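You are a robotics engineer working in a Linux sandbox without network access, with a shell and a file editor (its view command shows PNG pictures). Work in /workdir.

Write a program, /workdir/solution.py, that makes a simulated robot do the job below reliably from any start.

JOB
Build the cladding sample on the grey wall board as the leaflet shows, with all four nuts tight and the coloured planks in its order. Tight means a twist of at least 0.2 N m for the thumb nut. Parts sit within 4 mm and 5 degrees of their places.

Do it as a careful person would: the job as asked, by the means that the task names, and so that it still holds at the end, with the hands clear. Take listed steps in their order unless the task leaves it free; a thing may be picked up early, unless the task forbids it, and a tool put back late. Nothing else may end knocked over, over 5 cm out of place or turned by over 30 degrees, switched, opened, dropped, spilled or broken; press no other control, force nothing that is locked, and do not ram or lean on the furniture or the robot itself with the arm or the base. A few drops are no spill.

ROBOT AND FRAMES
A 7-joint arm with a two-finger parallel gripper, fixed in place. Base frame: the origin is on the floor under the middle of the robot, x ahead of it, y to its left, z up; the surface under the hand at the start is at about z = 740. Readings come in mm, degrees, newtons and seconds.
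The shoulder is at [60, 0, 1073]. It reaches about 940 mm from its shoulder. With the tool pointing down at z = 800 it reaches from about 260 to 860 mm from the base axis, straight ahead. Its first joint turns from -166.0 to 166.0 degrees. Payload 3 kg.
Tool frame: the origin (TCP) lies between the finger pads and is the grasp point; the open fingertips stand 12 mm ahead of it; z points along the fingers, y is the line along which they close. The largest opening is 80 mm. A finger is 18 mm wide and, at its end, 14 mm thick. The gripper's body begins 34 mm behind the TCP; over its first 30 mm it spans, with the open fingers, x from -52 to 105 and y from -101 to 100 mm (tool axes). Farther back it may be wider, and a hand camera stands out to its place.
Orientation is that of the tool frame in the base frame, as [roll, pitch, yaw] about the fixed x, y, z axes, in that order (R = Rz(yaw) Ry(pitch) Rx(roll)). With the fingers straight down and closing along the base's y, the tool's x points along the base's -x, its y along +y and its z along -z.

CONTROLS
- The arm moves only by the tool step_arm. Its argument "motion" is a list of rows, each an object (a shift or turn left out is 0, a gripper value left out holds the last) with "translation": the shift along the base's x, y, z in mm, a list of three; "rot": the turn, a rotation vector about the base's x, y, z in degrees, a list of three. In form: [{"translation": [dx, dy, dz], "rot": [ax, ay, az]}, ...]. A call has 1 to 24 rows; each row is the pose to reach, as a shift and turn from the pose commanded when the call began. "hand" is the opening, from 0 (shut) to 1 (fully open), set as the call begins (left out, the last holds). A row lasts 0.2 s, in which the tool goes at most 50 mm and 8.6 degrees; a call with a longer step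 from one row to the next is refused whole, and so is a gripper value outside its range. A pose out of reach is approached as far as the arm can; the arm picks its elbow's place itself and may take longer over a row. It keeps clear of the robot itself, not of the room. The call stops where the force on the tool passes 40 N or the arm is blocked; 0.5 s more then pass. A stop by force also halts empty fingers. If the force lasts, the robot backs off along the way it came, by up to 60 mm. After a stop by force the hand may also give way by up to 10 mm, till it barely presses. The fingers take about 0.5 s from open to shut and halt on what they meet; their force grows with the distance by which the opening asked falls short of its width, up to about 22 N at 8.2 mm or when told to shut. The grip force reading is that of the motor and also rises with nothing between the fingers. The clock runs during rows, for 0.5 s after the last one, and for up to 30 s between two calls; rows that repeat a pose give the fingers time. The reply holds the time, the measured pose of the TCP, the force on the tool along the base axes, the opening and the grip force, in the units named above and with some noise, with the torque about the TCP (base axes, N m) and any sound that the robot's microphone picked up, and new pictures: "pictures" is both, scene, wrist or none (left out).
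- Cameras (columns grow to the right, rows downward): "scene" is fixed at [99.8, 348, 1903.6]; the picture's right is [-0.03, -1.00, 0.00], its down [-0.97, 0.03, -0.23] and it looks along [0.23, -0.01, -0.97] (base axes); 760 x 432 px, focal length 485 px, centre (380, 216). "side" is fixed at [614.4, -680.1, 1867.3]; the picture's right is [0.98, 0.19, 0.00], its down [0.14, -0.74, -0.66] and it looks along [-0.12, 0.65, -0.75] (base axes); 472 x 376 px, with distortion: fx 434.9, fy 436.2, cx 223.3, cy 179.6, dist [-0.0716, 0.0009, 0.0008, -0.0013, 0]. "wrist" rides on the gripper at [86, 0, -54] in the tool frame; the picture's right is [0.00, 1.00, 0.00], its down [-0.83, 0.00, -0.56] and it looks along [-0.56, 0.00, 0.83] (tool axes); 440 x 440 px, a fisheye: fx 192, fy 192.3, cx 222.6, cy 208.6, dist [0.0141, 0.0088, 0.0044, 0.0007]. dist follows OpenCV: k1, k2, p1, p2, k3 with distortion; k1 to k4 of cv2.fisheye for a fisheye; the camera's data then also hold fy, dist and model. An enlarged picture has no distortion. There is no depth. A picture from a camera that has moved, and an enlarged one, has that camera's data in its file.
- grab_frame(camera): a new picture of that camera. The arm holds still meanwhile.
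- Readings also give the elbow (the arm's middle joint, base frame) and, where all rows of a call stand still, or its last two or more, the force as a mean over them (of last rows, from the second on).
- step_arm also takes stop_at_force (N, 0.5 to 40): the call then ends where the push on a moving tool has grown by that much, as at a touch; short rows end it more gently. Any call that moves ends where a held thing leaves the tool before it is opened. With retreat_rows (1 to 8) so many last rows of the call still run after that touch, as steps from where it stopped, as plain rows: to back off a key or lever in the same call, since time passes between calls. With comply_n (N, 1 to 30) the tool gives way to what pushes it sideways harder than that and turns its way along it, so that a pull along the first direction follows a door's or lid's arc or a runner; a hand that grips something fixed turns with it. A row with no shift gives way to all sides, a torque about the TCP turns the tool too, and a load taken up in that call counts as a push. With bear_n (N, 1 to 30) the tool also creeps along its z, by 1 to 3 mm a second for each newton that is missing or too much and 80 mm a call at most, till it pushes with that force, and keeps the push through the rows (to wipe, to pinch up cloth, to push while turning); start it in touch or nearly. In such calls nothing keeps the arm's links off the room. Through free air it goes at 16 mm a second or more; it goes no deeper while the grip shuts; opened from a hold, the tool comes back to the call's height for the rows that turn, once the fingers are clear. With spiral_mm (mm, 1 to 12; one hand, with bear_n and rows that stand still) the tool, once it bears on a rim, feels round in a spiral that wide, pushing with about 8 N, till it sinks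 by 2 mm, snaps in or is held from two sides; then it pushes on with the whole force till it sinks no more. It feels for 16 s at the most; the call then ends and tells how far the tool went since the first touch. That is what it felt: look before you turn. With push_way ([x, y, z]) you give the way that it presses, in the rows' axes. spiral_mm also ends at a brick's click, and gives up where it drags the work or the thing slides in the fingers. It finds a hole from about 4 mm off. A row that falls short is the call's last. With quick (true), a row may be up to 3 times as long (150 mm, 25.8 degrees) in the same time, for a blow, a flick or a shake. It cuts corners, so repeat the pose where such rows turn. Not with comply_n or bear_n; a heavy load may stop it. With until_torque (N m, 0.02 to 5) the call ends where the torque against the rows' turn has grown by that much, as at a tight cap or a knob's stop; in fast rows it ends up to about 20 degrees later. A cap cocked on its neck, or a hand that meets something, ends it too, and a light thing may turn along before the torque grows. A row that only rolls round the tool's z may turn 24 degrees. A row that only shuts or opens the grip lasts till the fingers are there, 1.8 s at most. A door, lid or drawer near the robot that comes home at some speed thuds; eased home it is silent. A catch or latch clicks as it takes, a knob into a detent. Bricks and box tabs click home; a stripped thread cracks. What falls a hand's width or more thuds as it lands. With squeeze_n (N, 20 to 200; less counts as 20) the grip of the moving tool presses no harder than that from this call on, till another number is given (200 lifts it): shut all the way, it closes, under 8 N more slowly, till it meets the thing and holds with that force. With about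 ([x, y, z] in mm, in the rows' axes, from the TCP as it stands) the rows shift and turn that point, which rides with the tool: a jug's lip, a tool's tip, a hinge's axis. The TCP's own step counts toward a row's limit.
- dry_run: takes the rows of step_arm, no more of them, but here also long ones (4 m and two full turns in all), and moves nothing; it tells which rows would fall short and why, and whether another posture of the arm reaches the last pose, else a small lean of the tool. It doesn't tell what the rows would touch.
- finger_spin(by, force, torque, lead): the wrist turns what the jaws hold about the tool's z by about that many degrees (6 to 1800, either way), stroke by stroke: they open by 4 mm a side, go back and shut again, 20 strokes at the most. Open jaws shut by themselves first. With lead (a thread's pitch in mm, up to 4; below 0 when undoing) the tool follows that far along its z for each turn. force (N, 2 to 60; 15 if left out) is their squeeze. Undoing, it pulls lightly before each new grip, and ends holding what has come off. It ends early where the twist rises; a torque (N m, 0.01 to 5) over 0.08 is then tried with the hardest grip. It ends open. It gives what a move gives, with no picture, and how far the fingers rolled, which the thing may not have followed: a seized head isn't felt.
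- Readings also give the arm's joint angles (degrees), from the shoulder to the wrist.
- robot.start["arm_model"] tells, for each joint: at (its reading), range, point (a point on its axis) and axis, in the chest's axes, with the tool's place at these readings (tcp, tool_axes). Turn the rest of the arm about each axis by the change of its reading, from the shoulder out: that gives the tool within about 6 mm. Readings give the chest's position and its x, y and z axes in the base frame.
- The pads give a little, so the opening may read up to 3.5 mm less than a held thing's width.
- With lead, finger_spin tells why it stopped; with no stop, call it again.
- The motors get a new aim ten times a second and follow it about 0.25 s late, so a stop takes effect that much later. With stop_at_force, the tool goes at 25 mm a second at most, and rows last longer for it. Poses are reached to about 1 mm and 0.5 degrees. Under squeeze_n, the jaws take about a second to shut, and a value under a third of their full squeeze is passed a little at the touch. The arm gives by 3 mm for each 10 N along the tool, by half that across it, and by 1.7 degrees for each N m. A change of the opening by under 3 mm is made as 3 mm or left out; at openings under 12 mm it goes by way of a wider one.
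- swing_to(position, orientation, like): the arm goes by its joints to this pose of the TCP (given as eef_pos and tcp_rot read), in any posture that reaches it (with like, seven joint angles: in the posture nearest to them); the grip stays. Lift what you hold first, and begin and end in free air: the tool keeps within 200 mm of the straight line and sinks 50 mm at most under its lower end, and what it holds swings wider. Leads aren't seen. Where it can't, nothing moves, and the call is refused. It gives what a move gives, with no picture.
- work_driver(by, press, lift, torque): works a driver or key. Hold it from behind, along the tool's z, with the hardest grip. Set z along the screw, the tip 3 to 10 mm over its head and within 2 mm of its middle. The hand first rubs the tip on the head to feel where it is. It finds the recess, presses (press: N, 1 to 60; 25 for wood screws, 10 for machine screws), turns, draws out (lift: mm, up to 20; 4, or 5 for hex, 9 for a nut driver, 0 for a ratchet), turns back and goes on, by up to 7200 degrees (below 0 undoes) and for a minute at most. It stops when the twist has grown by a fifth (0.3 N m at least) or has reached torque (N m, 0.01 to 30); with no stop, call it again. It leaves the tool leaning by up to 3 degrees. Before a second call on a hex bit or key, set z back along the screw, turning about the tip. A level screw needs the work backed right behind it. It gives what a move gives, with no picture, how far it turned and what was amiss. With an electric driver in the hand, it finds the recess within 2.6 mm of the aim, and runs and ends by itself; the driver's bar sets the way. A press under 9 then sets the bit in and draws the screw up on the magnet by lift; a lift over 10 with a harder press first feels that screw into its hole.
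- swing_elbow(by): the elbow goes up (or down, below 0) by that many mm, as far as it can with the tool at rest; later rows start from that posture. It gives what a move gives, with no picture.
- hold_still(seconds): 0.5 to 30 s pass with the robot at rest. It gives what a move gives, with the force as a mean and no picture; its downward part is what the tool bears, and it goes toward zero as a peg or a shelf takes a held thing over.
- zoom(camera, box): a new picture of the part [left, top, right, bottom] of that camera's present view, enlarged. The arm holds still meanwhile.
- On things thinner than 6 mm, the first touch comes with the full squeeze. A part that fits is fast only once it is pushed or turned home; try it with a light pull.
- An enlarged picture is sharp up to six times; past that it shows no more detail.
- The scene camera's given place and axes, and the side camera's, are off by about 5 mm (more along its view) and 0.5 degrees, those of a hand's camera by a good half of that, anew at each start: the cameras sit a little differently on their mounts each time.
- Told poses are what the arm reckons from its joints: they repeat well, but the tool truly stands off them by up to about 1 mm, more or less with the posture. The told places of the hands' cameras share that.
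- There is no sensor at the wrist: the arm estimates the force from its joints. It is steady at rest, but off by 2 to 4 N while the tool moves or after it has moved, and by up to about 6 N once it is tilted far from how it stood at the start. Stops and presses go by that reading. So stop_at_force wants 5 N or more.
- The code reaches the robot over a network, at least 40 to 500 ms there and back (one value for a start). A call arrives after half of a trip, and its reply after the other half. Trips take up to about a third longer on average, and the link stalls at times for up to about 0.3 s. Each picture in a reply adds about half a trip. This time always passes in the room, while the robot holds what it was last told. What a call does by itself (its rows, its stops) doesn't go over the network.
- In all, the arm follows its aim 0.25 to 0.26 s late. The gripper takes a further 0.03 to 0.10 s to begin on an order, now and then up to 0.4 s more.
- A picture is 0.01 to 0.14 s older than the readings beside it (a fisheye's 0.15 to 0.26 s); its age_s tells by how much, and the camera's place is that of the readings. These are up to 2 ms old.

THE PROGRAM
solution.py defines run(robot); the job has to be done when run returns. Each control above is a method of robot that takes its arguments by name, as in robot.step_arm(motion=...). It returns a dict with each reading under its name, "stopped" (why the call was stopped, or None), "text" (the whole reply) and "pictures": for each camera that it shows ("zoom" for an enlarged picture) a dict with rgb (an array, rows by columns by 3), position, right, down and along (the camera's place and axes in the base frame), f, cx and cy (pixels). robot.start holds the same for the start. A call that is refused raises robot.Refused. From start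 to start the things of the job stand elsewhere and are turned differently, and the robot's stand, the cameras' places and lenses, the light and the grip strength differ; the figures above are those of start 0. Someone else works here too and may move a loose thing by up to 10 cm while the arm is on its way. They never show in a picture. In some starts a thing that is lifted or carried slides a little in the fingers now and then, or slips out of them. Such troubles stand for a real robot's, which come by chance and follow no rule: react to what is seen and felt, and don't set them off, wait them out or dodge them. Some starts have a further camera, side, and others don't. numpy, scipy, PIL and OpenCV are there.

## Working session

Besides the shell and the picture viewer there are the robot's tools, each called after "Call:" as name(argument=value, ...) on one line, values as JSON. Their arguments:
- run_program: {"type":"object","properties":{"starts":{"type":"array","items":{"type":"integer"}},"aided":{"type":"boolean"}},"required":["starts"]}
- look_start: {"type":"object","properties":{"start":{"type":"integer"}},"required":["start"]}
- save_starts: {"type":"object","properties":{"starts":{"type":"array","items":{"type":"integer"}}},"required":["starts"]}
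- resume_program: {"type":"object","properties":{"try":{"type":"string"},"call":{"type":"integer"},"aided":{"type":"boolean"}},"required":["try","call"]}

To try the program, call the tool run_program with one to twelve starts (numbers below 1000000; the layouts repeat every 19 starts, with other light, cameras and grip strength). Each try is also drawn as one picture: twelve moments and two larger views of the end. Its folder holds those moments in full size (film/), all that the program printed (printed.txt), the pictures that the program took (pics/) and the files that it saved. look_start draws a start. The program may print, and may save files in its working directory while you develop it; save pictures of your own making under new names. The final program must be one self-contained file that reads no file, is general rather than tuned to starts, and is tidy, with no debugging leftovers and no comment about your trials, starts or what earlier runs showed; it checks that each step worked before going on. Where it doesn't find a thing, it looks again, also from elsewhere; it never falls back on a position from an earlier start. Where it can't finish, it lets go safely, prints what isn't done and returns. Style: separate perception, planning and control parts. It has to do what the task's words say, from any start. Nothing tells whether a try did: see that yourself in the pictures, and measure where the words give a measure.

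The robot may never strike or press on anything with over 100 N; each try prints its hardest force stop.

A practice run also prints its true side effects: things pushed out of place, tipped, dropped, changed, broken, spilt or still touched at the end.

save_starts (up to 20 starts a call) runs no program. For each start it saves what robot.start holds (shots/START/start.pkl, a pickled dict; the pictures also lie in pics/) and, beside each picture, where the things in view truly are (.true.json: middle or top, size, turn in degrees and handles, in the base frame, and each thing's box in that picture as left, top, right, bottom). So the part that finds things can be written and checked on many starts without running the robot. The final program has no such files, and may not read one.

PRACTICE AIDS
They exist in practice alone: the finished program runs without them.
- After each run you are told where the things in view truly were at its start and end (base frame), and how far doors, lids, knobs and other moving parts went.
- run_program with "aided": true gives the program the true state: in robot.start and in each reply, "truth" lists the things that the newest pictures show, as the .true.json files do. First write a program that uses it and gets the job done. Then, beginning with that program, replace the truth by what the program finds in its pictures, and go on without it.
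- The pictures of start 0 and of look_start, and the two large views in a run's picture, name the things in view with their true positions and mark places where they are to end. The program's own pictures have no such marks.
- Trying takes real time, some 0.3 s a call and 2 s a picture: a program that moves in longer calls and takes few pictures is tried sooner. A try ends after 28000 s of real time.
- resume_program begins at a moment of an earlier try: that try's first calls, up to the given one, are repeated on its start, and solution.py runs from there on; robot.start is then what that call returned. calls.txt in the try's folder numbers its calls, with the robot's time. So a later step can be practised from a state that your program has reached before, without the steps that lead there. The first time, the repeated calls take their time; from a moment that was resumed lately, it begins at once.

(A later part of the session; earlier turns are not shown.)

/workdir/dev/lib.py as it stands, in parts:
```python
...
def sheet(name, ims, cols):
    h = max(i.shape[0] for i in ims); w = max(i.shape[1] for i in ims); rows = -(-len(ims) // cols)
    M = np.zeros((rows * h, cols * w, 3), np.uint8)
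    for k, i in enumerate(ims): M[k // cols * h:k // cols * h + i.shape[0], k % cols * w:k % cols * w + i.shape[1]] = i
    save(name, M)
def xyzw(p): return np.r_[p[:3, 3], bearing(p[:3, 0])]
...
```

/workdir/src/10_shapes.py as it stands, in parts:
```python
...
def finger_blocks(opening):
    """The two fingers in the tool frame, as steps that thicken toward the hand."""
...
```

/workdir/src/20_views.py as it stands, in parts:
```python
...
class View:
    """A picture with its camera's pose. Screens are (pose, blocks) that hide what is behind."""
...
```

```bash
cd /workdir; cat src/28_bench.py src/30_paths.py src/35_moves.py
```

```text
# ======================================================================================
# Perception: what is known about the bench
# ======================================================================================


@dataclass
class Bench:
    """The table and what is on it. The poses of fitted parts are in the board's frame."""

    table: Table
    board: np.ndarray = None
    leaflet: np.ndarray = None
    loose: list = field(default_factory=list)
    fitted: list = field(default_factory=list)

    @property
    def hub(self):
        """A point over the table with room all round, where the arm is at ease."""
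        return SHOULDER + 450.0 * direction(bearing(self.table.pose[:3, 3] - SHOULDER))

    def assembly(self):
        return Group([(np.eye(4), BOARD)] + [(part.pose, part.kind.shape) for part in self.fitted])

    def fitted_solids(self):
        return [(self.board @ part.pose, part.kind.shape.hull) for part in self.fitted]

    def screens(self):
        """What hides the table from view."""
        fixed = [(self.board, BOARD.blocks), (self.leaflet, LEAFLET.hull)]
        return [solid for solid in fixed if solid[0] is not None] + self.fitted_solids()

    def obstacles(self, without=()):
        """All that is in the hand's way. The tops of table and board count as a little lower
        than they are, for the fingers must come close to them."""
        x, y = self.table.half
        walls = {(-1, 0): (-x - 200, -x + 8, -y - 900, y), (1, 0): (x - 8, x + 200, -y - 900, y),
                 (0, 1): (-x - 900, x + 900, y - 8, y + 200)}
        room = [(-x, x, -y, y, -200, -3)] + [(*walls[side], -200, 1200) for side in self.table.walls]
        placed = [(self.table.pose, np.array(room, float))]
        if self.board is not None:
            placed.append((self.board, np.vstack([BOARD.hull[0] - (0, 0, 0, 0, 0, 3), BOARD.hull[1:]])))
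        if self.leaflet is not None:
            placed.append((self.leaflet, LEAFLET.hull + (-6, 6, 0, 6, 0, 3)))
        return Boxes(placed + self.fitted_solids()
                     + [part.solid for part in self.loose if part not in without])

    def of_kind(self, kind):
        return [part for part in self.loose if part.kind is kind]

    def unfitted(self, kind):
        return kind.count - sum(part.kind is kind for part in self.fitted)

    def missing(self):
        return [kind for kind in KIT if len(self.of_kind(kind)) < self.unfitted(kind)]

    def take_in(self, view):
        """Brings the loose parts up to date with a whole wrist picture."""
        overhead = Overhead(view, self.screens())
        self.loose = [part for part in self.loose if not _shows_gone(overhead, part)]
        seen = find_parts(overhead, self.table, [kind for kind in KIT if self.unfitted(kind)])
        for part in seen:
            rivals = [other for other in self.loose if part.overlaps(other)]
            if all(_outranks(overhead, part, rival) for rival in rivals):
                self.loose = [other for other in self.loose if other not in rivals] + [part]
        for kind in KIT:
            ranked = sorted(self.of_kind(kind), key=lambda part: -part.match - 0.2 * (part in seen))
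            self.loose = [part for part in self.loose if part not in ranked[self.unfitted(kind):]]


def _body_points(part):
    stencil = upright_stencil(part.kind)
    return transform(part.pose @ inverse(stencil.rest), stencil.inside)


def _shows_gone(overhead, part):
    return overhead.is_near(part.middle) and overhead.share('table', _body_points(part)) > 0.45


def _outranks(overhead, part, rival):
    """Whether a new sighting is to replace an older one at the same place."""
    if overhead.share('table', _body_points(rival)) > overhead.share('table', _body_points(part)) + 0.08:
        return True
    return part.match * part.detail ** 0.5 > 0.85 * rival.match * rival.detail ** 0.5


# ======================================================================================
# Planning: reach, clearance and routes
# ======================================================================================

SHOULDER = np.array([60.0, 0.0, 1073.0])
UPPER_ARM, FOREARM, FOREARM_KINK, WRIST_OFFSET, HAND_LENGTH = 326.6, 392.8, 12.1, 88.0, 207.0
TWIST_MIDDLE = 45.0
TURN_PER_ROW = 8.0
HIGHEST = 1080.0
ROOMY = 12.0


def _dot(first, second):
    return (first * second).sum(1, keepdims=True)


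def _across(vectors, axes):
    return unit(vectors - _dot(vectors, axes) * axes)


def strain(poses):
    """For each tool pose, how near it takes the arm, with its elbow up, to a limit: 0 is easy,
    and above 1 is out of bounds. A nearly straight wrist cannot lean the tool sideways."""
    poses = np.reshape(poses, (-1, 4, 4))
    fingers, camera = poses[:, :3, 2], poses[:, :3, 0]
    flange = poses[:, :3, 3] - HAND_LENGTH * fingers - SHOULDER
    wrist = flange
    for _ in range(4):
        span = np.linalg.norm(wrist, axis=1, keepdims=True)
        ahead, above = unit(wrist), _across(UP[None], unit(wrist))
        cosine = (span ** 2 + FOREARM ** 2 - UPPER_ARM ** 2) / (2 * span * FOREARM)
        forearm_dip = np.degrees(np.arccos(np.clip(cosine, -1, 1))) + FOREARM_KINK
        tool_dip = np.degrees(np.arctan2(-_dot(fingers, above), _dot(fingers, ahead)))
        dip = np.radians(np.minimum(forearm_dip, tool_dip - 20.0))
        inward = -_across(np.cos(dip) * ahead - np.sin(dip) * above, fingers)
        wrist = flange + WRIST_OFFSET * inward
    bend = tool_dip - forearm_dip
    lean = np.degrees(np.arcsin(np.abs(_dot(fingers, np.cross(ahead, above)))))
    twist = np.degrees(np.arctan2(_dot(np.cross(camera, inward), fingers), _dot(inward, camera)))
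    radius = np.linalg.norm(poses[:, :2, 3] - SHOULDER[:2], axis=1, keepdims=True)
    return np.max([0.0 * span, (span - 675.0) / 39.0, (300.0 - radius) / 55.0, -bend / 20.0,
                   (lean - 3.0) / (1.3 * np.maximum(bend, 0.0) + 5.0),
                   (np.abs(wrap(twist - TWIST_MIDDLE)) - 115.0) / 38.0], axis=0)[:, 0]


def twist_of(pose):
    """How far the hand is turned from looking straight away from the robot."""
    return wrap(tool_yaw(pose) - bearing(pose[:3, 3] - SHOULDER), TWIST_MIDDLE)


def between(start, end, step):
    """Poses on a straight line, turning the way round that the wrist's range allows."""
    yaws = [bearing(pose[:3, 3] - SHOULDER) + twist_of(pose) for pose in (start, end)]
    leans = [turn('z', -yaw) @ pose for yaw, pose in zip(yaws, (start, end))]
    lean = rotation_between(*leans)
    angle = np.hypot(yaws[1] - yaws[0], np.linalg.norm(lean))
    count = int(max(1, np.ceil(distance(start, end) / step), np.ceil(angle / TURN_PER_ROW)))
    poses = []
    for part in np.arange(1, count + 1) / count:
        yaw = yaws[0] + part * (yaws[1] - yaws[0])
        axes = turn('z', yaw) @ nudge([0, 0, 0, *(part * lean)]) @ leans[0]
        poses.append(moved_to(axes, start[:3, 3] + part * (end[:3, 3] - start[:3, 3])))
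    return poses


def nearest_on_path(path, pose):
    """The pose on the path that comes nearest to the given one."""
    options = []
    for start, end in zip(path, path[1:]):
        leg = np.r_[end[:3, 3] - start[:3, 3], rotation_between(start, end)]
        gone = np.r_[pose[:3, 3] - start[:3, 3], rotation_between(start, pose)]
        part = np.clip(gone @ leg / max(leg @ leg, 1e-9), 0.0, 1.0)
        axes = nudge([0, 0, 0, *(part * leg[3:])]) @ start
        options.append((np.linalg.norm(gone - part * leg),
                        moved_to(axes, start[:3, 3] + part * leg[:3])))
    return min(options, key=lambda option: option[0])[1]



def raised(pose, height):
    return shift(z=height) @ pose


@dataclass
class Hand:
    """The hand at some opening, with the part that it holds (posed in the tool frame)."""

    opening: float
    held: Part = None

    def boxes(self, poses):
        blocks = np.vstack([HAND_BODY, finger_blocks(self.opening)])
        placed = [(pose, blocks) for pose in poses]
        if self.held:
            placed += [(pose @ self.held.pose, self.held.kind.shape.hull) for pose in poses]
        return Boxes(placed)

    def gap(self, poses, obstacles):
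        return self.boxes(poses).gap(obstacles, ROOMY)


def clear_above(pose, hand, obstacles, least):
    """The lowest pose, at least so far above the given one, that has room all round."""
    poses = [raised(pose, least + more) for more in range(0, 61, 10)]
    return max(poses, key=lambda option: min(hand.gap([option], obstacles), ROOMY - 2.0))


def _drawn_toward(pose, hub, most):
    offset = (hub - pose[:3, 3]) * (1, 1, 0)
    return shift(*unit(offset) * min(most, np.linalg.norm(offset))) @ pose


def plan_route(start, goal, hand, obstacles, hub):
    """The corners of a low way between two tool poses that keeps clear, or None."""
    needed = min(hand.gap([start, goal], obstacles), ROOMY) - 1.0
    allowed = max(1.0, strain([start, goal]).max() + 0.05)
    detours = sorted(itertools.product((0, 15, 30, 50, 80, 120, 170, 230), (0, 110, 240, 600)),
                     key=lambda detour: detour[0] + 0.3 * detour[1])
    routes = [[start, goal]]
    for rise, pull in detours:
        height = min(max(start[2, 3], goal[2, 3]) + rise, HIGHEST + 10.0)
        first, last = (raised(pose, height - pose[2, 3]) for pose in (start, goal))
        routes.append([start, first, _drawn_toward(first, hub, pull), _drawn_toward(last, hub, pull),
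                       last, goal])
    for corners in routes:
        poses = [pose for a, b in zip(corners, corners[1:]) for pose in between(a, b, 22.0)]
        if strain(poses).max() <= allowed and hand.gap(poses, obstacles) >= needed:
            return [b for a, b in zip(corners, corners[1:])
                    if distance(a, b) + angle_between(a, b) > 0.01] or [goal]
    return None


def vantage(pose, hand, obstacles, hub):
    """The pose itself, or the nearest toward the hub that the hand can take at ease."""
    poses = [_drawn_toward(pose, hub, pull) for pull in range(0, 700, 20)]
    return next((option for option, load in zip(poses, strain(poses))
                 if load < 0.7 and hand.gap([option], obstacles) >= ROOMY), poses[-1])


# ======================================================================================
# Planning: how to take hold of a part, and where to take it
# ======================================================================================

TILTS = {0: 0.0, 12: 0.6, -12: 0.9, 24: 2.0, 33: 3.0, 42: 4.5}
TIGHTEST = 1.5

# A grip's tool pose is in the base frame; the play is the room beside each open finger.
Grip = namedtuple('Grip', 'tool width play cost')
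# A move takes a part to a target pose: a seat on the board, or (seat None) a spot on the table.
Move = namedtuple('Move', 'part grip target seat cost')


def grips_on(part):
    """Grips with a level closing line, none reaching below the part, regardless of its neighbours."""
    floor = transform(part.pose, part.kind.shape.corners)[:, 2].min()
    tips = block_corners(finger_blocks(0.0)[0])
    grips = []
    for point, closing, width, cost in part.kind.pinches:
        line = part.pose[:3, :3] @ direction(closing)
        for side, tilt in itertools.product((-90.0, 90.0), TILTS) if abs(line[2]) < 0.3 else ():
            tool = tool_pose(transform(part.pose, point), bearing(line) + side, tilt) @ shift(z=-5.0)
            tool = raised(tool, max(0.0, floor + 2.0 - transform(tool, tips)[:, 2].min()))
            grips.append(Grip(tool, width, None, cost + TILTS[tilt]))
    loads = strain([grip.tool for grip in grips]) if grips else []
    return [grip._replace(cost=grip.cost + 2.0 * load ** 2)
            for grip, load in zip(grips, loads) if load <= 1.0]


def way_down(tool):
    return [raised(tool, height) for height in (0.0, 12.0, 28.0, 48.0, 70.0)]


def room_for(tool, width, obstacles, widest=6.0):
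    """The best play for the open fingers at this pose, and what its tightness costs."""
    gap = Hand(width + 2 * widest).gap(way_down(tool), obstacles)
    play = float(np.clip((widest + gap) / 2, TIGHTEST, widest))
    if play < widest:
        narrower = Hand(width + 2 * play).gap(way_down(tool), obstacles)
        play, gap = (play, narrower) if narrower > gap + 0.1 else (widest, gap)
    room = min(gap, play)
    return play, (0.4 * max(0.0, 4.5 - room) ** 2 if room >= TIGHTEST else np.inf)


def free_grips(part, obstacles):
    """The grips for which the part's surroundings leave room, the best first."""
    grips, itself = [], Boxes([part.solid])
    for grip in grips_on(part):
        play, cost = room_for(grip.tool, grip.width, obstacles)
        if cost < np.inf and Boxes([(grip.tool, HAND_BODY)]).gap(itself) > 2.0:
            grips.append(grip._replace(play=play, cost=grip.cost + cost))
    return sorted(grips, key=lambda grip: grip.cost)


def turns_of(kind, pose):
    return [pose @ turn('z', 360.0 * i / kind.turns) for i in range(kind.turns)]


def travel_cost(start, goal):
    return (distance(start, goal) + 2.0 * abs(twist_of(start) - twist_of(goal))) / 600.0


def plan_direct(bench, part, seats, obstacles, tool_now=None):
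    """The best move that takes the part to one of the seats in one grip, or None."""
    options = []
    for grip, seat in itertools.product(free_grips(part, obstacles), seats):
        for target in turns_of(part.kind, bench.board @ seat):
            tool = target @ inverse(part.pose) @ grip.tool
            if part.kind is not NUTS or tool[2, 2] < -0.999:
                cost = grip.cost + 0.5 * abs(twist_of(tool)) / 180.0
                cost += 0.0 if tool_now is None else travel_cost(tool_now, grip.tool)
                options.append((Move(part, grip, target, seat, cost), tool))
    loads = strain([tool for _, tool in options]) if options else []
    ranked = sorted(((move.cost + 3.0 * load ** 2, move, tool)
                     for (move, tool), load in zip(options, loads) if load <= 0.9), key=lambda o: o[0])
    best = Move(part, None, None, None, np.inf)
    for cost, move, tool in ranked:
        if cost >= best.cost:
            break
        cost += room_for(tool, move.grip.width, obstacles, 4.5)[1]
        best = move._replace(cost=cost) if cost < best.cost else best
    return best if best.grip else None


def spots_for(bench, part, grips, obstacles, good=lambda target: True):
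    """The best move that sets the part down upright on a free and good spot, or None."""
    shape, table = part.kind.shape, bench.table
    points = transform(table.pose, grid(table.half.max(), 30.0))
    radii = np.linalg.norm((points - SHOULDER)[:, :2], axis=1)
    points = points[table.holds(points, 45.0) & (radii > 330.0) & (radii < 770.0)]
    yaws = bearing(part.pose[:3, 0]) + np.arange(0.0, 360.0, 20.0)
    targets = np.array([flat(*point, yaw) for point in points for yaw in yaws])
    efforts = (np.linalg.norm(targets[:, :3, 3] - part.pose[:3, 3], axis=1) / 150.0
               + np.tile(np.abs(wrap(yaws - yaws[0])), len(points)) / 120.0)
    tools = np.array([targets @ (inverse(part.pose) @ grip.tool) for grip in grips[:6]])
    loads = strain(tools).reshape(len(tools), -1) if len(tools) else np.zeros((0, len(targets)))
    costs = efforts + 3.0 * loads ** 2 + np.array([grip.cost for grip in grips[:6]])[:, None]
    costs[loads > 0.9] = np.inf
    refused, tests = set(), 0
    for index in np.argsort(costs, axis=None)[:4000]:
        which, spot = np.unravel_index(index, costs.shape)
        if costs[which, spot] == np.inf or tests > 40:
            break
        if spot in refused:
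            continue
        grip, target = grips[which], targets[spot]
        if (not table.holds(transform(target, shape.corners), 20.0).all()
                or Boxes([(raised(target, 30.0), shape.hull - (0, 0, 0, 0, 30, 0))]).gap(obstacles) < 2.9
                or Boxes([(raised(target, 8.0), shape.hull + (-24, 24, -24, 24, 0, 0))]).gap(obstacles) < 0):
            refused.add(spot)
        elif room_for(tools[which, spot], grip.width, obstacles, 4.5)[1] < 1.0:
            tests += 1
            if good(target):
                return Move(part, grip, target, None, costs[which, spot])
            refused.add(spot)
    return None


def plan_regrip(bench, part, seats):
    """A move to a spot on the table from where the part can go straight to a seat."""
    obstacles = bench.obstacles(without=[part])

    def good(target):
        move = plan_direct(bench, Part(part.kind, target), seats, obstacles)
        return move is not None and move.cost < 5.0

    return spots_for(bench, part, free_grips(part, obstacles), obstacles, good)


def plan_clearing(bench, part):
    """A move that takes away a neighbour which keeps the hand from the part."""
    others = [other for other in bench.loose if other is not part]
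    for grip in free_grips(part, bench.obstacles(without=bench.loose))[:8]:
        hand = Hand(grip.width + 2 * grip.play).boxes(way_down(grip.tool))
        for other in others:
            if hand.gap(Boxes([other.solid])) < 2 * TIGHTEST:
                obstacles = bench.obstacles(without=[other])
                move = spots_for(bench, other, free_grips(other, obstacles), obstacles,
                                 lambda target: hand.gap(Boxes([(target, other.kind.shape.hull)])) > 10.0)
                if move:
                    return move
    return None


def plan_move(bench, kind, seats, tool_now):
    """The next move toward getting a part of this kind onto one of the seats, or None."""
    parts = sorted(bench.of_kind(kind), key=lambda part: np.linalg.norm(part.middle - bench.hub))
    direct = [plan_direct(bench, part, seats, bench.obstacles(without=[part]), tool_now) for part in parts]
    best = min(filter(None, direct), key=lambda move: move.cost, default=None)
    if best and best.cost < 7.0:
        return best
    regrips = (plan_regrip(bench, part, seats) for part in parts)
    clearings = (plan_clearing(bench, part) for part in parts)
    return next(filter(None, itertools.chain(regrips, [best], clearings)), None)
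```

```bash
cd /workdir; cat src/40_arm.py src/50_survey.py; cat solution.py; cat dev/lib.py dev/layouts.py dev/data.py dev/c3.py dev/xp.py dev/m.py
```

```text
# ======================================================================================
# Control: the arm, the gripper and the cameras
# ======================================================================================

ROWS_PER_CALL = 24


class Setback(Exception):
    """A step went wrong in a way that a fresh look and another try may mend."""


class Arm:
    """Moves the tool, keeps the latest readings, and takes calibrated pictures. Its poses are
    those of the fingers, which stand off the told tool frame by the calibrated offset."""

    def __init__(self, robot):
        self.robot = robot
        self.offset = np.eye(4)
        self._read(robot.start)
        self.aim = self.pose
        self.opening = FULL_OPENING
        picture = robot.grab_frame(camera='wrist')['pictures']['wrist']
        self.lens = Lens(picture)
        self.told_mount = inverse(self.pose) @ told_camera(picture)
        self.mount = self.told_mount

    def _read(self, reply):
        self.reply = reply
        told = shift(*reply['eef_pos'])
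        told[:3, :3] = Rotation.from_euler('xyz', reply['tcp_rot'], degrees=True).as_matrix()
        self.pose = told @ self.offset
        self.width = reply['gripper_width']
        self.force = np.array(reply.get('mean force', reply['contact_force']), float)
        self.torque = np.array(reply['torque'], float)
        return reply['stopped']

    def correct_camera(self, correction):
        self.mount = self.mount @ correction

    def correct_fingers(self, offset):
        self.offset, self.pose, self.aim = (p @ offset for p in (self.offset, self.pose, self.aim))
        self.mount = inverse(offset) @ self.mount

    def follow(self, poses, opening=None, **options):
        """Goes through the poses, one per row. Gives the reason if it was stopped."""
        if opening is not None:
            self.opening = float(np.clip(opening, 0.0, FULL_OPENING))
            options['hand'] = self.opening / FULL_OPENING
        back = inverse(self.offset)
        for first in range(0, len(poses), ROWS_PER_CALL):
            chunk = poses[first:first + ROWS_PER_CALL]
            rows = [{'translation': (pose @ back - self.aim @ back)[:3, 3].tolist(),
                     'rot': rotation_between(self.aim, pose).tolist()} for pose in chunk]
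            stopped = self._read(self.robot.step_arm(motion=rows, **options))
            if stopped:
                on_line = "row's line" in stopped
                self.aim = nearest_on_path([self.aim] + chunk, self.pose) if on_line else self.pose
                return stopped
            self.aim = chunk[-1]
        return None

    def move(self, target, step=40.0, rest=0, **options):
        """A straight move, with at most step mm per row, and so many rows at rest after it."""
        return self.follow(between(self.aim, target, step) + [target] * rest, **options)

    def travel(self, corners, step=40.0, **options):
        """Goes through free air, pausing at each corner. What the tool ends short of its aim by
        is then the error of the aim as kept here, and is taken out."""
        poses = [pose for start, end in zip([self.aim] + corners, corners)
                 for pose in between(start, end, step) + [end]]
        stopped = self.follow(poses, **options)
        error = np.r_[(self.pose - self.aim)[:3, 3], rotation_between(self.aim, self.pose)]
        part = 1.0 if np.linalg.norm(error) > 2.5 else 0.3
        self.aim = moved_to(nudge(part * error) @ self.aim, self.aim[:3, 3] + part * error[:3])
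        return stopped

    def set_opening(self, opening):
        return self.follow([self.aim] * 3, opening)

    def look(self, points=None, border=8.0):
        """A wrist picture: the whole of it, or enlarged so that it just shows the points."""
        if points is None:
            return self.view_of(self.robot.grab_frame(camera='wrist')['pictures']['wrist'])
        pixels = self.lens.pixels(transform(inverse(self.pose @ self.mount), points))
        pixels = np.clip(pixels, 0, self.lens.size)
        low, high = pixels.min(0) - border, pixels.max(0) + border
        size = np.clip((high - low).max(), 100.0, 0.75 * self.lens.size[0])
        corner = np.clip((low + high - size) / 2, 0, self.lens.size - size)
        box = [float(value) for value in np.floor([*corner, *(corner + size)])]
        return self.view_of(self.robot.zoom(camera='wrist', box=box)['pictures']['zoom'])

    def view_of(self, picture):
        tool = told_camera(picture) @ inverse(self.told_mount) @ self.offset
        hand = np.vstack([PALM, finger_blocks(self.width) + (-1.5, 1.5, -0.5, 0.5, 0, 0.5)])
        return View(picture, tool @ self.mount, [(tool, hand)], tool)


# ======================================================================================
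# Control: getting about, and looking the bench over
# ======================================================================================

# Twist of the hand, its height, and how far the camera stands back from the board's middle.
CALIBRATION_STANCES = [(-90, 960, 30), (-45, 900, 60), (0, 980, 60), (0, 880, 90), (45, 900, 60),
                       (90, 960, 30), (160, 950, -60)]
# Spots over the table (see Table.spot), and the hand's turn from looking toward the back.
LOOKOUTS = [(-0.56, -0.25, 0), (0.56, -0.25, 0), (0.0, -0.45, 0), (0.5, 0.2, -45), (-0.5, 0.2, 45),
            (-0.6, -0.6, 60), (0.6, -0.6, -60), (0.0, -0.2, 180)]


class Unfinished(Exception):
    """The job cannot go on."""


class Scout:
    """Takes the hand about without touching anything, and keeps the bench's model up to date."""

    def __init__(self, arm):
        self.arm = arm
        self.bench = None

    def go(self, target, opening=None, held=None):
        arm, bench = self.arm, self.bench
        hand = Hand(held_width(held, arm) if held else max(arm.width, opening or 0.0), held)
        corners = plan_route(arm.aim, target, hand, bench.obstacles(), bench.hub)
        if corners is None:
            raise Setback('no clear way for the hand')
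        stopped = arm.travel(corners, 30.0 if held else 42.0, opening=opening)
        if stopped or distance(arm.pose, target) > 6.0 or angle_between(arm.pose, target) > 3.0:
            raise Setback(f'the hand did not get there ({stopped or "out of reach"})')

    def go_near(self, pose, opening=FULL_OPENING):
        self.go(vantage(pose, Hand(opening), self.bench.obstacles(), self.bench.hub), opening)

    def lookout(self, x, y, turned):
        table = self.bench.table
        self.go_near(tool_pose(table.spot(x, y, 300.0), bearing(table.pose[:3, 1]) + turned))
        return self.arm.look()

    def open_up(self):
        """Finds the table, the board and the leaflet, calibrates the hand's camera, and finds
        the parts. Gives the order of the planks."""
        views = [self._face_table()]
        self._find_board_and_leaflet(views[0])
        correction = self._calibrate()
        views[0].camera = views[0].camera @ correction
        order = self._read_leaflet()
        views += [self.lookout(*spot) for spot in LOOKOUTS[:2]]
        table = self.bench.table = find_table(views)
        table.walls = [(side, 0) for side in (-1, 1) if not is_open_side(views, table, side)] + [(0, 1)]
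        for view in views:
            self.bench.take_in(view)
        self.search(LOOKOUTS[2:])
        return order

    def search(self, lookouts=LOOKOUTS, kinds=KIT):
        """Looks from one place after another until no part of these kinds is missing."""
        for spot in lookouts:
            if set(kinds) & set(self.bench.missing()):
                self.bench.take_in(self.lookout(*spot))

    def _face_table(self):
        """Brings the hand high over the table's middle, shifting it before turning it, as a
        wall may be near. Gives the picture from there."""
        arm = self.arm
        arm.travel([raised(arm.aim, HIGHEST - arm.aim[2, 3])], opening=FULL_OPENING)
        views = [arm.look()]
        for _ in range(3):
            table = find_table(views)
            if table is None:
                raise Unfinished('the table is not in view')
            self.bench = Bench(table)
            hub = tool_pose((*self.bench.hub[:2], HIGHEST), bearing(self.bench.hub - SHOULDER))
            if distance(arm.aim, hub) < 60.0 and angle_between(arm.aim, hub) < 10.0:
                break
            arm.travel([moved_to(arm.aim, hub[:3, 3]), hub])
            views.append(arm.look())
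        return views[-1]

    def _find_board_and_leaflet(self, view):
        bench = self.bench
        for spot in LOOKOUTS[2:] + LOOKOUTS[:2]:
            if bench.board is None:
                boards = find_parts(Overhead(view), bench.table, [WALL_BOARD])
                bench.board = self._facing_robot(boards[0].pose) if boards else None
            if bench.leaflet is None:
                bench.leaflet = find_leaflet(Overhead(view, bench.screens(), radius=600.0), bench.table)
            if bench.board is not None and bench.leaflet is not None:
                return
            view = self.lookout(*spot)
        raise Unfinished('the board or the leaflet was not found')

    def _facing_robot(self, board):
        """The board is the same either way round; its x is taken to run to the robot's right."""
        rightward = board[:3, 0] @ self.bench.table.pose[:3, 0] > 0
        return board if rightward else board @ turn('z', 180.0)

    def _calibrate(self):
        arm, bench = self.arm, self.bench
        for _ in range(3):
            middle = bench.board[:3, 3]
            away, views = bearing(middle - SHOULDER), []
            for twist, height, back in CALIBRATION_STANCES:
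                spot = middle + (86.0 - back) * direction(away + twist) - 30.0 * direction(away)
                self.go_near(tool_pose((*spot[:2], height), away + twist))
                views.append(arm.look(transform(bench.board, BOARD.corners)))
            correction, board = calibrate_camera(views, bench.board)
            if min(fit_pose([view], BOARD, board, (0, 0, 0, 0, 0, 0.01)).support for view in views) > 0.55:
                break
            self.relocate_board()
        else:
            raise Unfinished("the hand's camera could not be calibrated")
        bench.board = board
        arm.correct_camera(correction)
        for back in (130.0, 80.0, 180.0):
            spot = middle - back * direction(away)
            self.go_near(tool_pose((*spot[:2], TABLE_Z + 110.0), away), 40.0)
            fit = locate_fingers(arm.look(transform(arm.pose, FingerMarks(arm.width).points)), arm.width)
            if fit.support > 0.75:
                arm.correct_fingers(fit.pose)
                break
        return correction

    def _read_leaflet(self):
        bench = self.bench
        for back, aside in ((230.0, 0.0), (190.0, 100.0), (260.0, -60.0)):
            foot = bench.leaflet @ inverse(LEAFLET_LEAN)
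            self.go_near(foot @ tool_pose((aside, -back + 70.0, 230.0), 90.0, -12.0))
            sheet = block_corners((-230, 230, -10, 200, 0, 0))
            view = self.arm.look(transform(bench.leaflet, sheet))
            aligned = align_leaflet(view, bench.leaflet)
            slip = (inverse(bench.leaflet) @ aligned)[0, 3]
            fit = fit_pose([view], LEAFLET, bench.leaflet @ shift(x=slip), slack=3.0)
            order = read_order(view, align_leaflet(view, fit.pose))
            if order:
                bench.leaflet = fit.pose
                return order
        raise Unfinished('the order of the planks could not be read from the leaflet')

    def relocate_board(self):
        """Finds the board again, with all that is on it, after it has been moved."""
        bench, assembly = self.bench, self.bench.assembly()
        for spot in LOOKOUTS[2:]:
            view = self.lookout(*spot)
            guess = locate_near(view, assembly, bench.board, 120.0, 30.0)
            fit = fit_pose([view], assembly, locate_near(view, assembly, guess, 20.0, 6.0), slack=3.0)
            if fit.support > 0.6:
                bench.board = fit.pose
                return
        raise Unfinished('the board was lost from view')


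def held_width(held, arm):
    return arm.width
import sys; sys.path.insert(0,'/workdir/dev')
from lib import *
def run(robot):
    a=Arm(robot); s=Scout(a); log=[]; old=a.view_of
    def spy(p): v=old(p); log.append((p,v.camera.copy(),v.tool.copy(),a.width,a.reply['joint angles'])); return v
    a.view_of=spy; order=None
    try: order=s.open_up()
    finally:
        b=s.bench
        pickle.dump(dict(log=log,table=(b.table.pose,b.table.half,b.table.walls),board=b.board,leaflet=b.leaflet,loose=[(p.kind.name,p.pose,p.match,p.detail) for p in b.loose],mount=(a.told_mount,a.mount,a.offset)),open('survey.pkl','wb'))
    print([k.paint[0] for k in order],[k.name for k in b.missing()],b.table.walls,len(log),a.reply['time'])
"""dev: loads src/*.py into this namespace"""
import glob as _g, pickle, sys, os, time
for _f in sorted(_g.glob('/workdir/src/*.py')):
    exec(compile(open(_f).read(), _f, 'exec'))
np.set_printoptions(precision=2, suppress=True, linewidth=200)
def overlay(view, items, sc=2, text=None):
    im = cv2.resize(view.rgb, None, fx=sc, fy=sc, interpolation=cv2.INTER_CUBIC)
    for it in items:
        shape, pose = it[:2]; col = it[2] if len(it) > 2 else (255, 0, 0)
        pts, _ = visible_edges(view, shape, pose)
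        for q in view.project(transform(pose, pts)):
            cv2.circle(im, tuple(np.round(((q + .5) * sc - .5) * 16).astype(int).tolist()), 10, col, -1, cv2.LINE_AA, 4)
    if text: cv2.putText(im, text, (4, 14), 0, .5, (255, 255, 0), 1)
    return im
def save(name, im): cv2.imwrite(name, im[:, :, ::-1])
def sheet(name, ims, cols):
    h = max(i.shape[0] for i in ims); w = max(i.shape[1] for i in ims); rows = -(-len(ims) // cols)
    M = np.zeros((rows * h, cols * w, 3), np.uint8)
    for k, i in enumerate(ims): M[k // cols * h:k // cols * h + i.shape[0], k % cols * w:k % cols * w + i.shape[1]] = i
    save(name, M)
def xyzw(p): return np.r_[p[:3, 3], bearing(p[:3, 0])]
def six(p): return np.r_[p[:3, 3], Rotation.from_matrix(p[:3, :3]).as_rotvec(degrees=True)]
import json,glob,numpy as np,pickle
def truth(i):
    T={}
    for f in glob.glob(f'/workdir/shots/{i}/pics/*.true.json'):
        d=json.load(open(f))
        for k,v in d.items():
            if isinstance(v,list):
                for x in v: T[(x['name'],tuple(x['centre']))]=x
    return list(T.values())
if __name__=='__main__':
  for i in range(19):
    T=truth(i); b=[t for t in T if t['name']=='wall board'][0]
    a=np.radians(b['yaw']); R=np.array([[np.cos(a),-np.sin(a)],[np.sin(a),np.cos(a)]]); c=np.array(b['centre'][:2])
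    print(i,len(T),'board',b['centre'],b['yaw'],b['size'],'robot in board',np.round(R.T@(np.array([60,0])-c)), 'sizes', len(set(tuple(t['size']) for t in T)))
    s=''
    for t in sorted(T,key=lambda t:t['name']):
        if t is b: continue
        p=R.T@(np.array(t['centre'][:2])-c); r=np.hypot(t['centre'][0]-60,t['centre'][1])
        s+=f" {t['name'].split()[0][:3]}({p[0]:.0f},{p[1]:.0f},{(t['yaw']-b['yaw']+180)%360-180:.0f}|{r:.0f})"
    print('   ',s)
from lib import *
import glob
from layouts import truth
def load(s):
    D=pickle.load(open(sorted(glob.glob(f'/workdir/runs/*_start{s}/data.pkl'))[-1],'rb')); st=D['start']
    tool=shift(*st['eef_pos']); tool[:3,:3]=Rotation.from_euler('xyz',st['tcp_rot'],degrees=True).as_matrix()
    told=inverse(tool)@told_camera(st['pictures']['wrist']); V={}
    for n,p,w,q in D['pics']:
        t=told_camera(p)@inverse(told); v=View(p,told_camera(p),[(t,np.vstack([PALM,finger_blocks(w)]))],t); v.width=w; V.setdefault(n,[]).append(v)
    D['V']=V; D['told']=told; D['T']=truth(s%19)
    return D
def calibrated(s):
    D=load(s); corr,D['board']=calibrate_camera(D['V']['cal'],D['board']); D['corr']=corr
    for n,vs in D['V'].items():
        if n!='cal':
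            for v in vs: v.camera=v.camera@corr
    return D
from lib import *
import data
from layouts import truth
def nearest(T,p):
    c=[t for t in T if p.kind.name.split()[-1] in t['name'] and (p.kind.name==t['name'] or 'plank' not in t['name'])]
    if not c: return 'nut'
    t=min(c,key=lambda t:np.linalg.norm(p.pose[:2,3]-t['centre'][:2])); per=360/p.kind.turns
    return '%.0f/%.0f'%(np.linalg.norm(p.pose[:2,3]-t['centre'][:2]),abs((bearing(p.pose[:3,0])-t['yaw']+per/2)%per-per/2))
if __name__=='__main__':
  ims=[]
  for s in range(19,25):
    D=data.calibrated(s); V=[D['V'][n][0] for n in('over','left','right')]
    t0=time.time(); tb=find_table(V); print(s,'table',xyzw(inverse(D['F'])@tb.pose),tb.half,round(time.time()-t0,2))
    b=find_parts(Overhead(V[0]),tb,[WALL_BOARD]); sc=[(b[0].pose,BOARD.blocks)]
    t0=time.time(); L=find_leaflet(Overhead(V[0],sc),tb); print('  board',[(nearest(D['T'],p),round(p.match,2)) for p in b],'leaf',xyzw(inverse(D['F'])@L),round(time.time()-t0,2))
    z=D['V']['leafzoom'][0]; f=fit_pose([z],LEAFLET,L,slack=3); o=read_order(z,f.pose); print('  ',xyzw(inverse(D['F'])@f.pose),f.support,o and [k.paint for k in o],[is_open_side(V,tb,k) for k in(-1,1)])
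    sc.append((L,LEAFLET.hull))
    for v in V:
        t0=time.time(); found=find_parts(Overhead(v,sc),tb,KIT); found.sort(key=lambda p:p.kind.name)
        print('  ',round(time.time()-t0,1),' '.join(f"{p.kind.name[:3]}:{nearest(D['T'],p)}({p.match:.2f})" for p in found))
from lib import *
def tr(robot,name):
    return [flat(*t['centre'][:2],740,t['yaw']) for t in TRUTH if name in t['name']]
from layouts import truth as _truth
class X:
    def __init__(s,robot,start):
        s.a=Arm(robot); s.robot=robot; s.T=_truth(start%19); s.k=0; s.views=[]
    def P(s,n): return [flat(*t['centre'][:2],740,t['yaw']) for t in s.T if n in t['name']]
    def show(s,v,items,name):
        s.k+=1; save(f'my_{s.k:02d}_{name}.png',overlay(v,items,text=name)); s.views.append((name,v,items))
    def dump(s):
        for n,v,i in s.views: v._responses={}; v.__dict__.pop('levels',None)
        pickle.dump(s.views,open('views.pkl','wb'))
    def calibrate(s):
        a=s.a; b=shift(0,0,20)@s.P('board')[0]; az=bearing(b[:3,3]-SHOULDER); views=[]
        a.move(moved_to(a.pose,[*a.pose[:2,3],1050]))
        for tw,z,back in((-90,960,30),(-45,900,60),(0,980,60),(0,880,90),(45,900,60),(90,960,30),(160,950,-60)):
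            yaw=az+tw; cam=b[:3,3]-direction(yaw)*back-direction(az)*30
            p=cam+86*direction(yaw); p[2]=z
            a.move(tool_pose(p,yaw),rest=1); views.append(a.look(transform(b,BOARD.corners)))
        corr,s.board=calibrate_camera(views,b); a.correct_camera(corr)
        c=transform(s.board,(0,0,0))-direction(az)*130; c[2]=850; a.move(tool_pose(c,az),hand=.5,rest=2)
        f=locate_fingers(a.look(transform(a.pose,FingerMarks(a.width).points)),a.width); print('fingers',six(f.pose),f.support); a.correct_fingers(f.pose)
        print('cal',six(corr),xyzw(s.board),[round(fit_pose([v],BOARD,s.board).support,2) for v in views])
        0 and print([xyzw(inverse(s.board)@fit_pose([v],BOARD,s.board).pose)[[0,1,3]] for v in views])
    def measure(s,shape,pose,name,span=5,swing=5):
        v=s.a.look(transform(pose,shape.corners)); f=fit_pose([v],shape,locate_near(v,shape,pose,span,swing))
        print(name,xyzw(f.pose),round(f.support,2),f.count); s.show(v,[(shape,f.pose)],name); return f.pose
    def inhand(s,shape,rel,name):
        a=s.a; v=a.look(transform(a.pose@rel,shape.corners))
        f=fit_pose([v],shape,v.tool@rel,(3,.5,3,.5,5,.5),frame=v.tool,slack=2)
        r=inverse(v.tool)@f.pose; print(name,'in hand',six(r@inverse(rel)),round(f.support,2),f.count,'w',a.width); s.show(v,[(shape,f.pose)],name); return r
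    def pick(s,shape,pose,grasp,width,name,hover=70):
        a=s.a; t=pose@grasp
        a.move(moved_to(a.pose,[*a.pose[:2,3],900]),hand=1.0)
        a.move(moved_to(t,[*t[:2,3],900]));a.move(shift(0,0,hover)@t,rest=1)
        pose=s.measure(shape,pose,name); t=pose@grasp
        a.move(shift(0,0,25)@t,hand=(width+12)/80); print('st',a.move(t,step=5,stop_at_force=10))
        print('err',six(inverse(t)@a.pose)); a.set_opening(0,5); print('w',a.width,a.reply['gripper_force'],a.force)
        rel=inverse(a.pose)@pose
        a.move(moved_to(a.pose,[*a.pose[:2,3],860]),step=25,rest=2); print('lifted force',a.force)
        return s.inhand(shape,rel,name+'_held')
    def place(s,shape,rel,goal,above,name):
        a=s.a; t=s.board@goal@inverse(rel)
        a.move(moved_to(a.pose,[*a.pose[:2,3],890])); a.move(moved_to(t,[*t[:2,3],890])); a.move(shift(0,0,above+25)@t,rest=1)
        rel=s.inhand(shape,rel,name+'_over')
        v=a.look(transform(s.board@goal,[(-60,-60,0),(60,60,0),(-60,60,0),(60,-60,0)]))
        f=fit_pose([v],BOARD,s.board,screens=[(v.tool@rel,shape.hull)]); print('board',xyzw(inverse(s.board)@f.pose),f.support,f.count); s.show(v,[(BOARD,f.pose)],name+'_board')
        t=f.pose@goal@inverse(rel)
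        a.move(shift(0,0,above+3)@t,rest=1); print('err',six(inverse(shift(0,0,above+3)@t)@a.pose),a.force)
        print(a.move(shift(0,0,-3)@t,step=1.5,stop_at_force=7)); print('end',six(inverse(t)@a.pose),a.force,a.torque,a.reply.get('sound'))
        return t,rel
    def release(s,width):
        a=s.a; a.set_opening(width+10); a.move(shift(0,0,70)@a.pose,step=20,rest=1)
#!/usr/bin/env python3
# montage: m.py out cols scale files...
import sys,cv2,numpy as np,os
out,cols,sc=sys.argv[1],int(sys.argv[2]),float(sys.argv[3])
ims=[]
for f in sys.argv[4:]:
    im=cv2.imread(f); im=cv2.resize(im,None,fx=sc,fy=sc,interpolation=cv2.INTER_CUBIC if sc>1 else cv2.INTER_AREA)
    cv2.putText(im,os.path.basename(f)[:-4],(4,14),0,0.5,(0,255,255),1); ims.append(im)
h=max(i.shape[0] for i in ims); w=max(i.shape[1] for i in ims)
rows=(len(ims)+cols-1)//cols
M=np.zeros((rows*h,cols*w,3),np.uint8)
for k,i in enumerate(ims): M[k//cols*h:k//cols*h+i.shape[0],k%cols*w:k%cols*w+i.shape[1]]=i
cv2.imwrite(out,M)
```

View /workdir/start0/pics/000_scene.png

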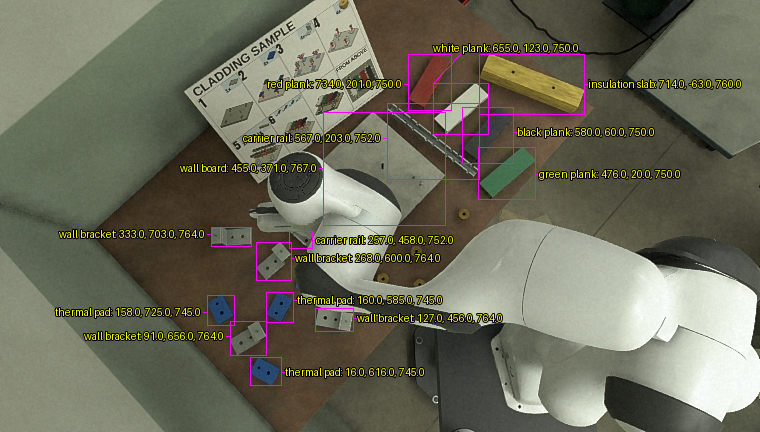

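```bash
cd /workdir; cat runs/017_start35/printed.txt | tail -5; ls runs/017_start35 runs/017_start35/pics; cat > dev/sv.py <<'E'
from lib import *
from layouts import truth
def load(s, run='017'):
    D=pickle.load(open(f'/workdir/runs/{run}_start{s}/survey.pkl','rb'))
    D['V']=[View(p,c,[(t,np.vstack([PALM,finger_blocks(w)+(-1.5,1.5,-.5,.5,0,.5)]))],t) for p,c,t,w,q in D['log']]
    return D
if __name__=='__main__':
    D=load(35); print(xyzw(D['table'][0]),D['table'][1],D['board'],D['leaflet'])
    sheet('/tmp/a.png',[v.rgb for v in D['V'][:6]],3)
E
python3 dev/sv.py
```

```text
    self._find_board_and_leaflet(views[0])
    ~~~~~~~~~~~~~~~~~~~~~~~~~~~~^^^^^^^^^^
  File "/workdir/src/50_survey.py", line 95, in _find_board_and_leaflet
    raise Unfinished('the board or the leaflet was not found')
lib.Unfinished: the board or the leaflet was not found
runs/017_start35:
calls.txt
film
film.png
pics
printed.txt
solution.py
survey.pkl

runs/017_start35/pics:
000_scene.json
000_scene.png
000_side.json
000_side.png
000_wrist.json
000_wrist.png
001_wrist.json
001_wrist.png
003_wrist.json
003_wrist.png
006_wrist.json
006_wrist.png
008_wrist.json
008_wrist.png
011_wrist.json
011_wrist.png
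013_wrist.json
013_wrist.png
016_wrist.json
016_wrist.png
018_wrist.json
018_wrist.png
022_wrist.json
022_wrist.png
025_wrist.json
025_wrist.png
027_wrist.json
027_wrist.png
[346.25 653.75 740.   -45.  ] [231.04 353.02] None None
```

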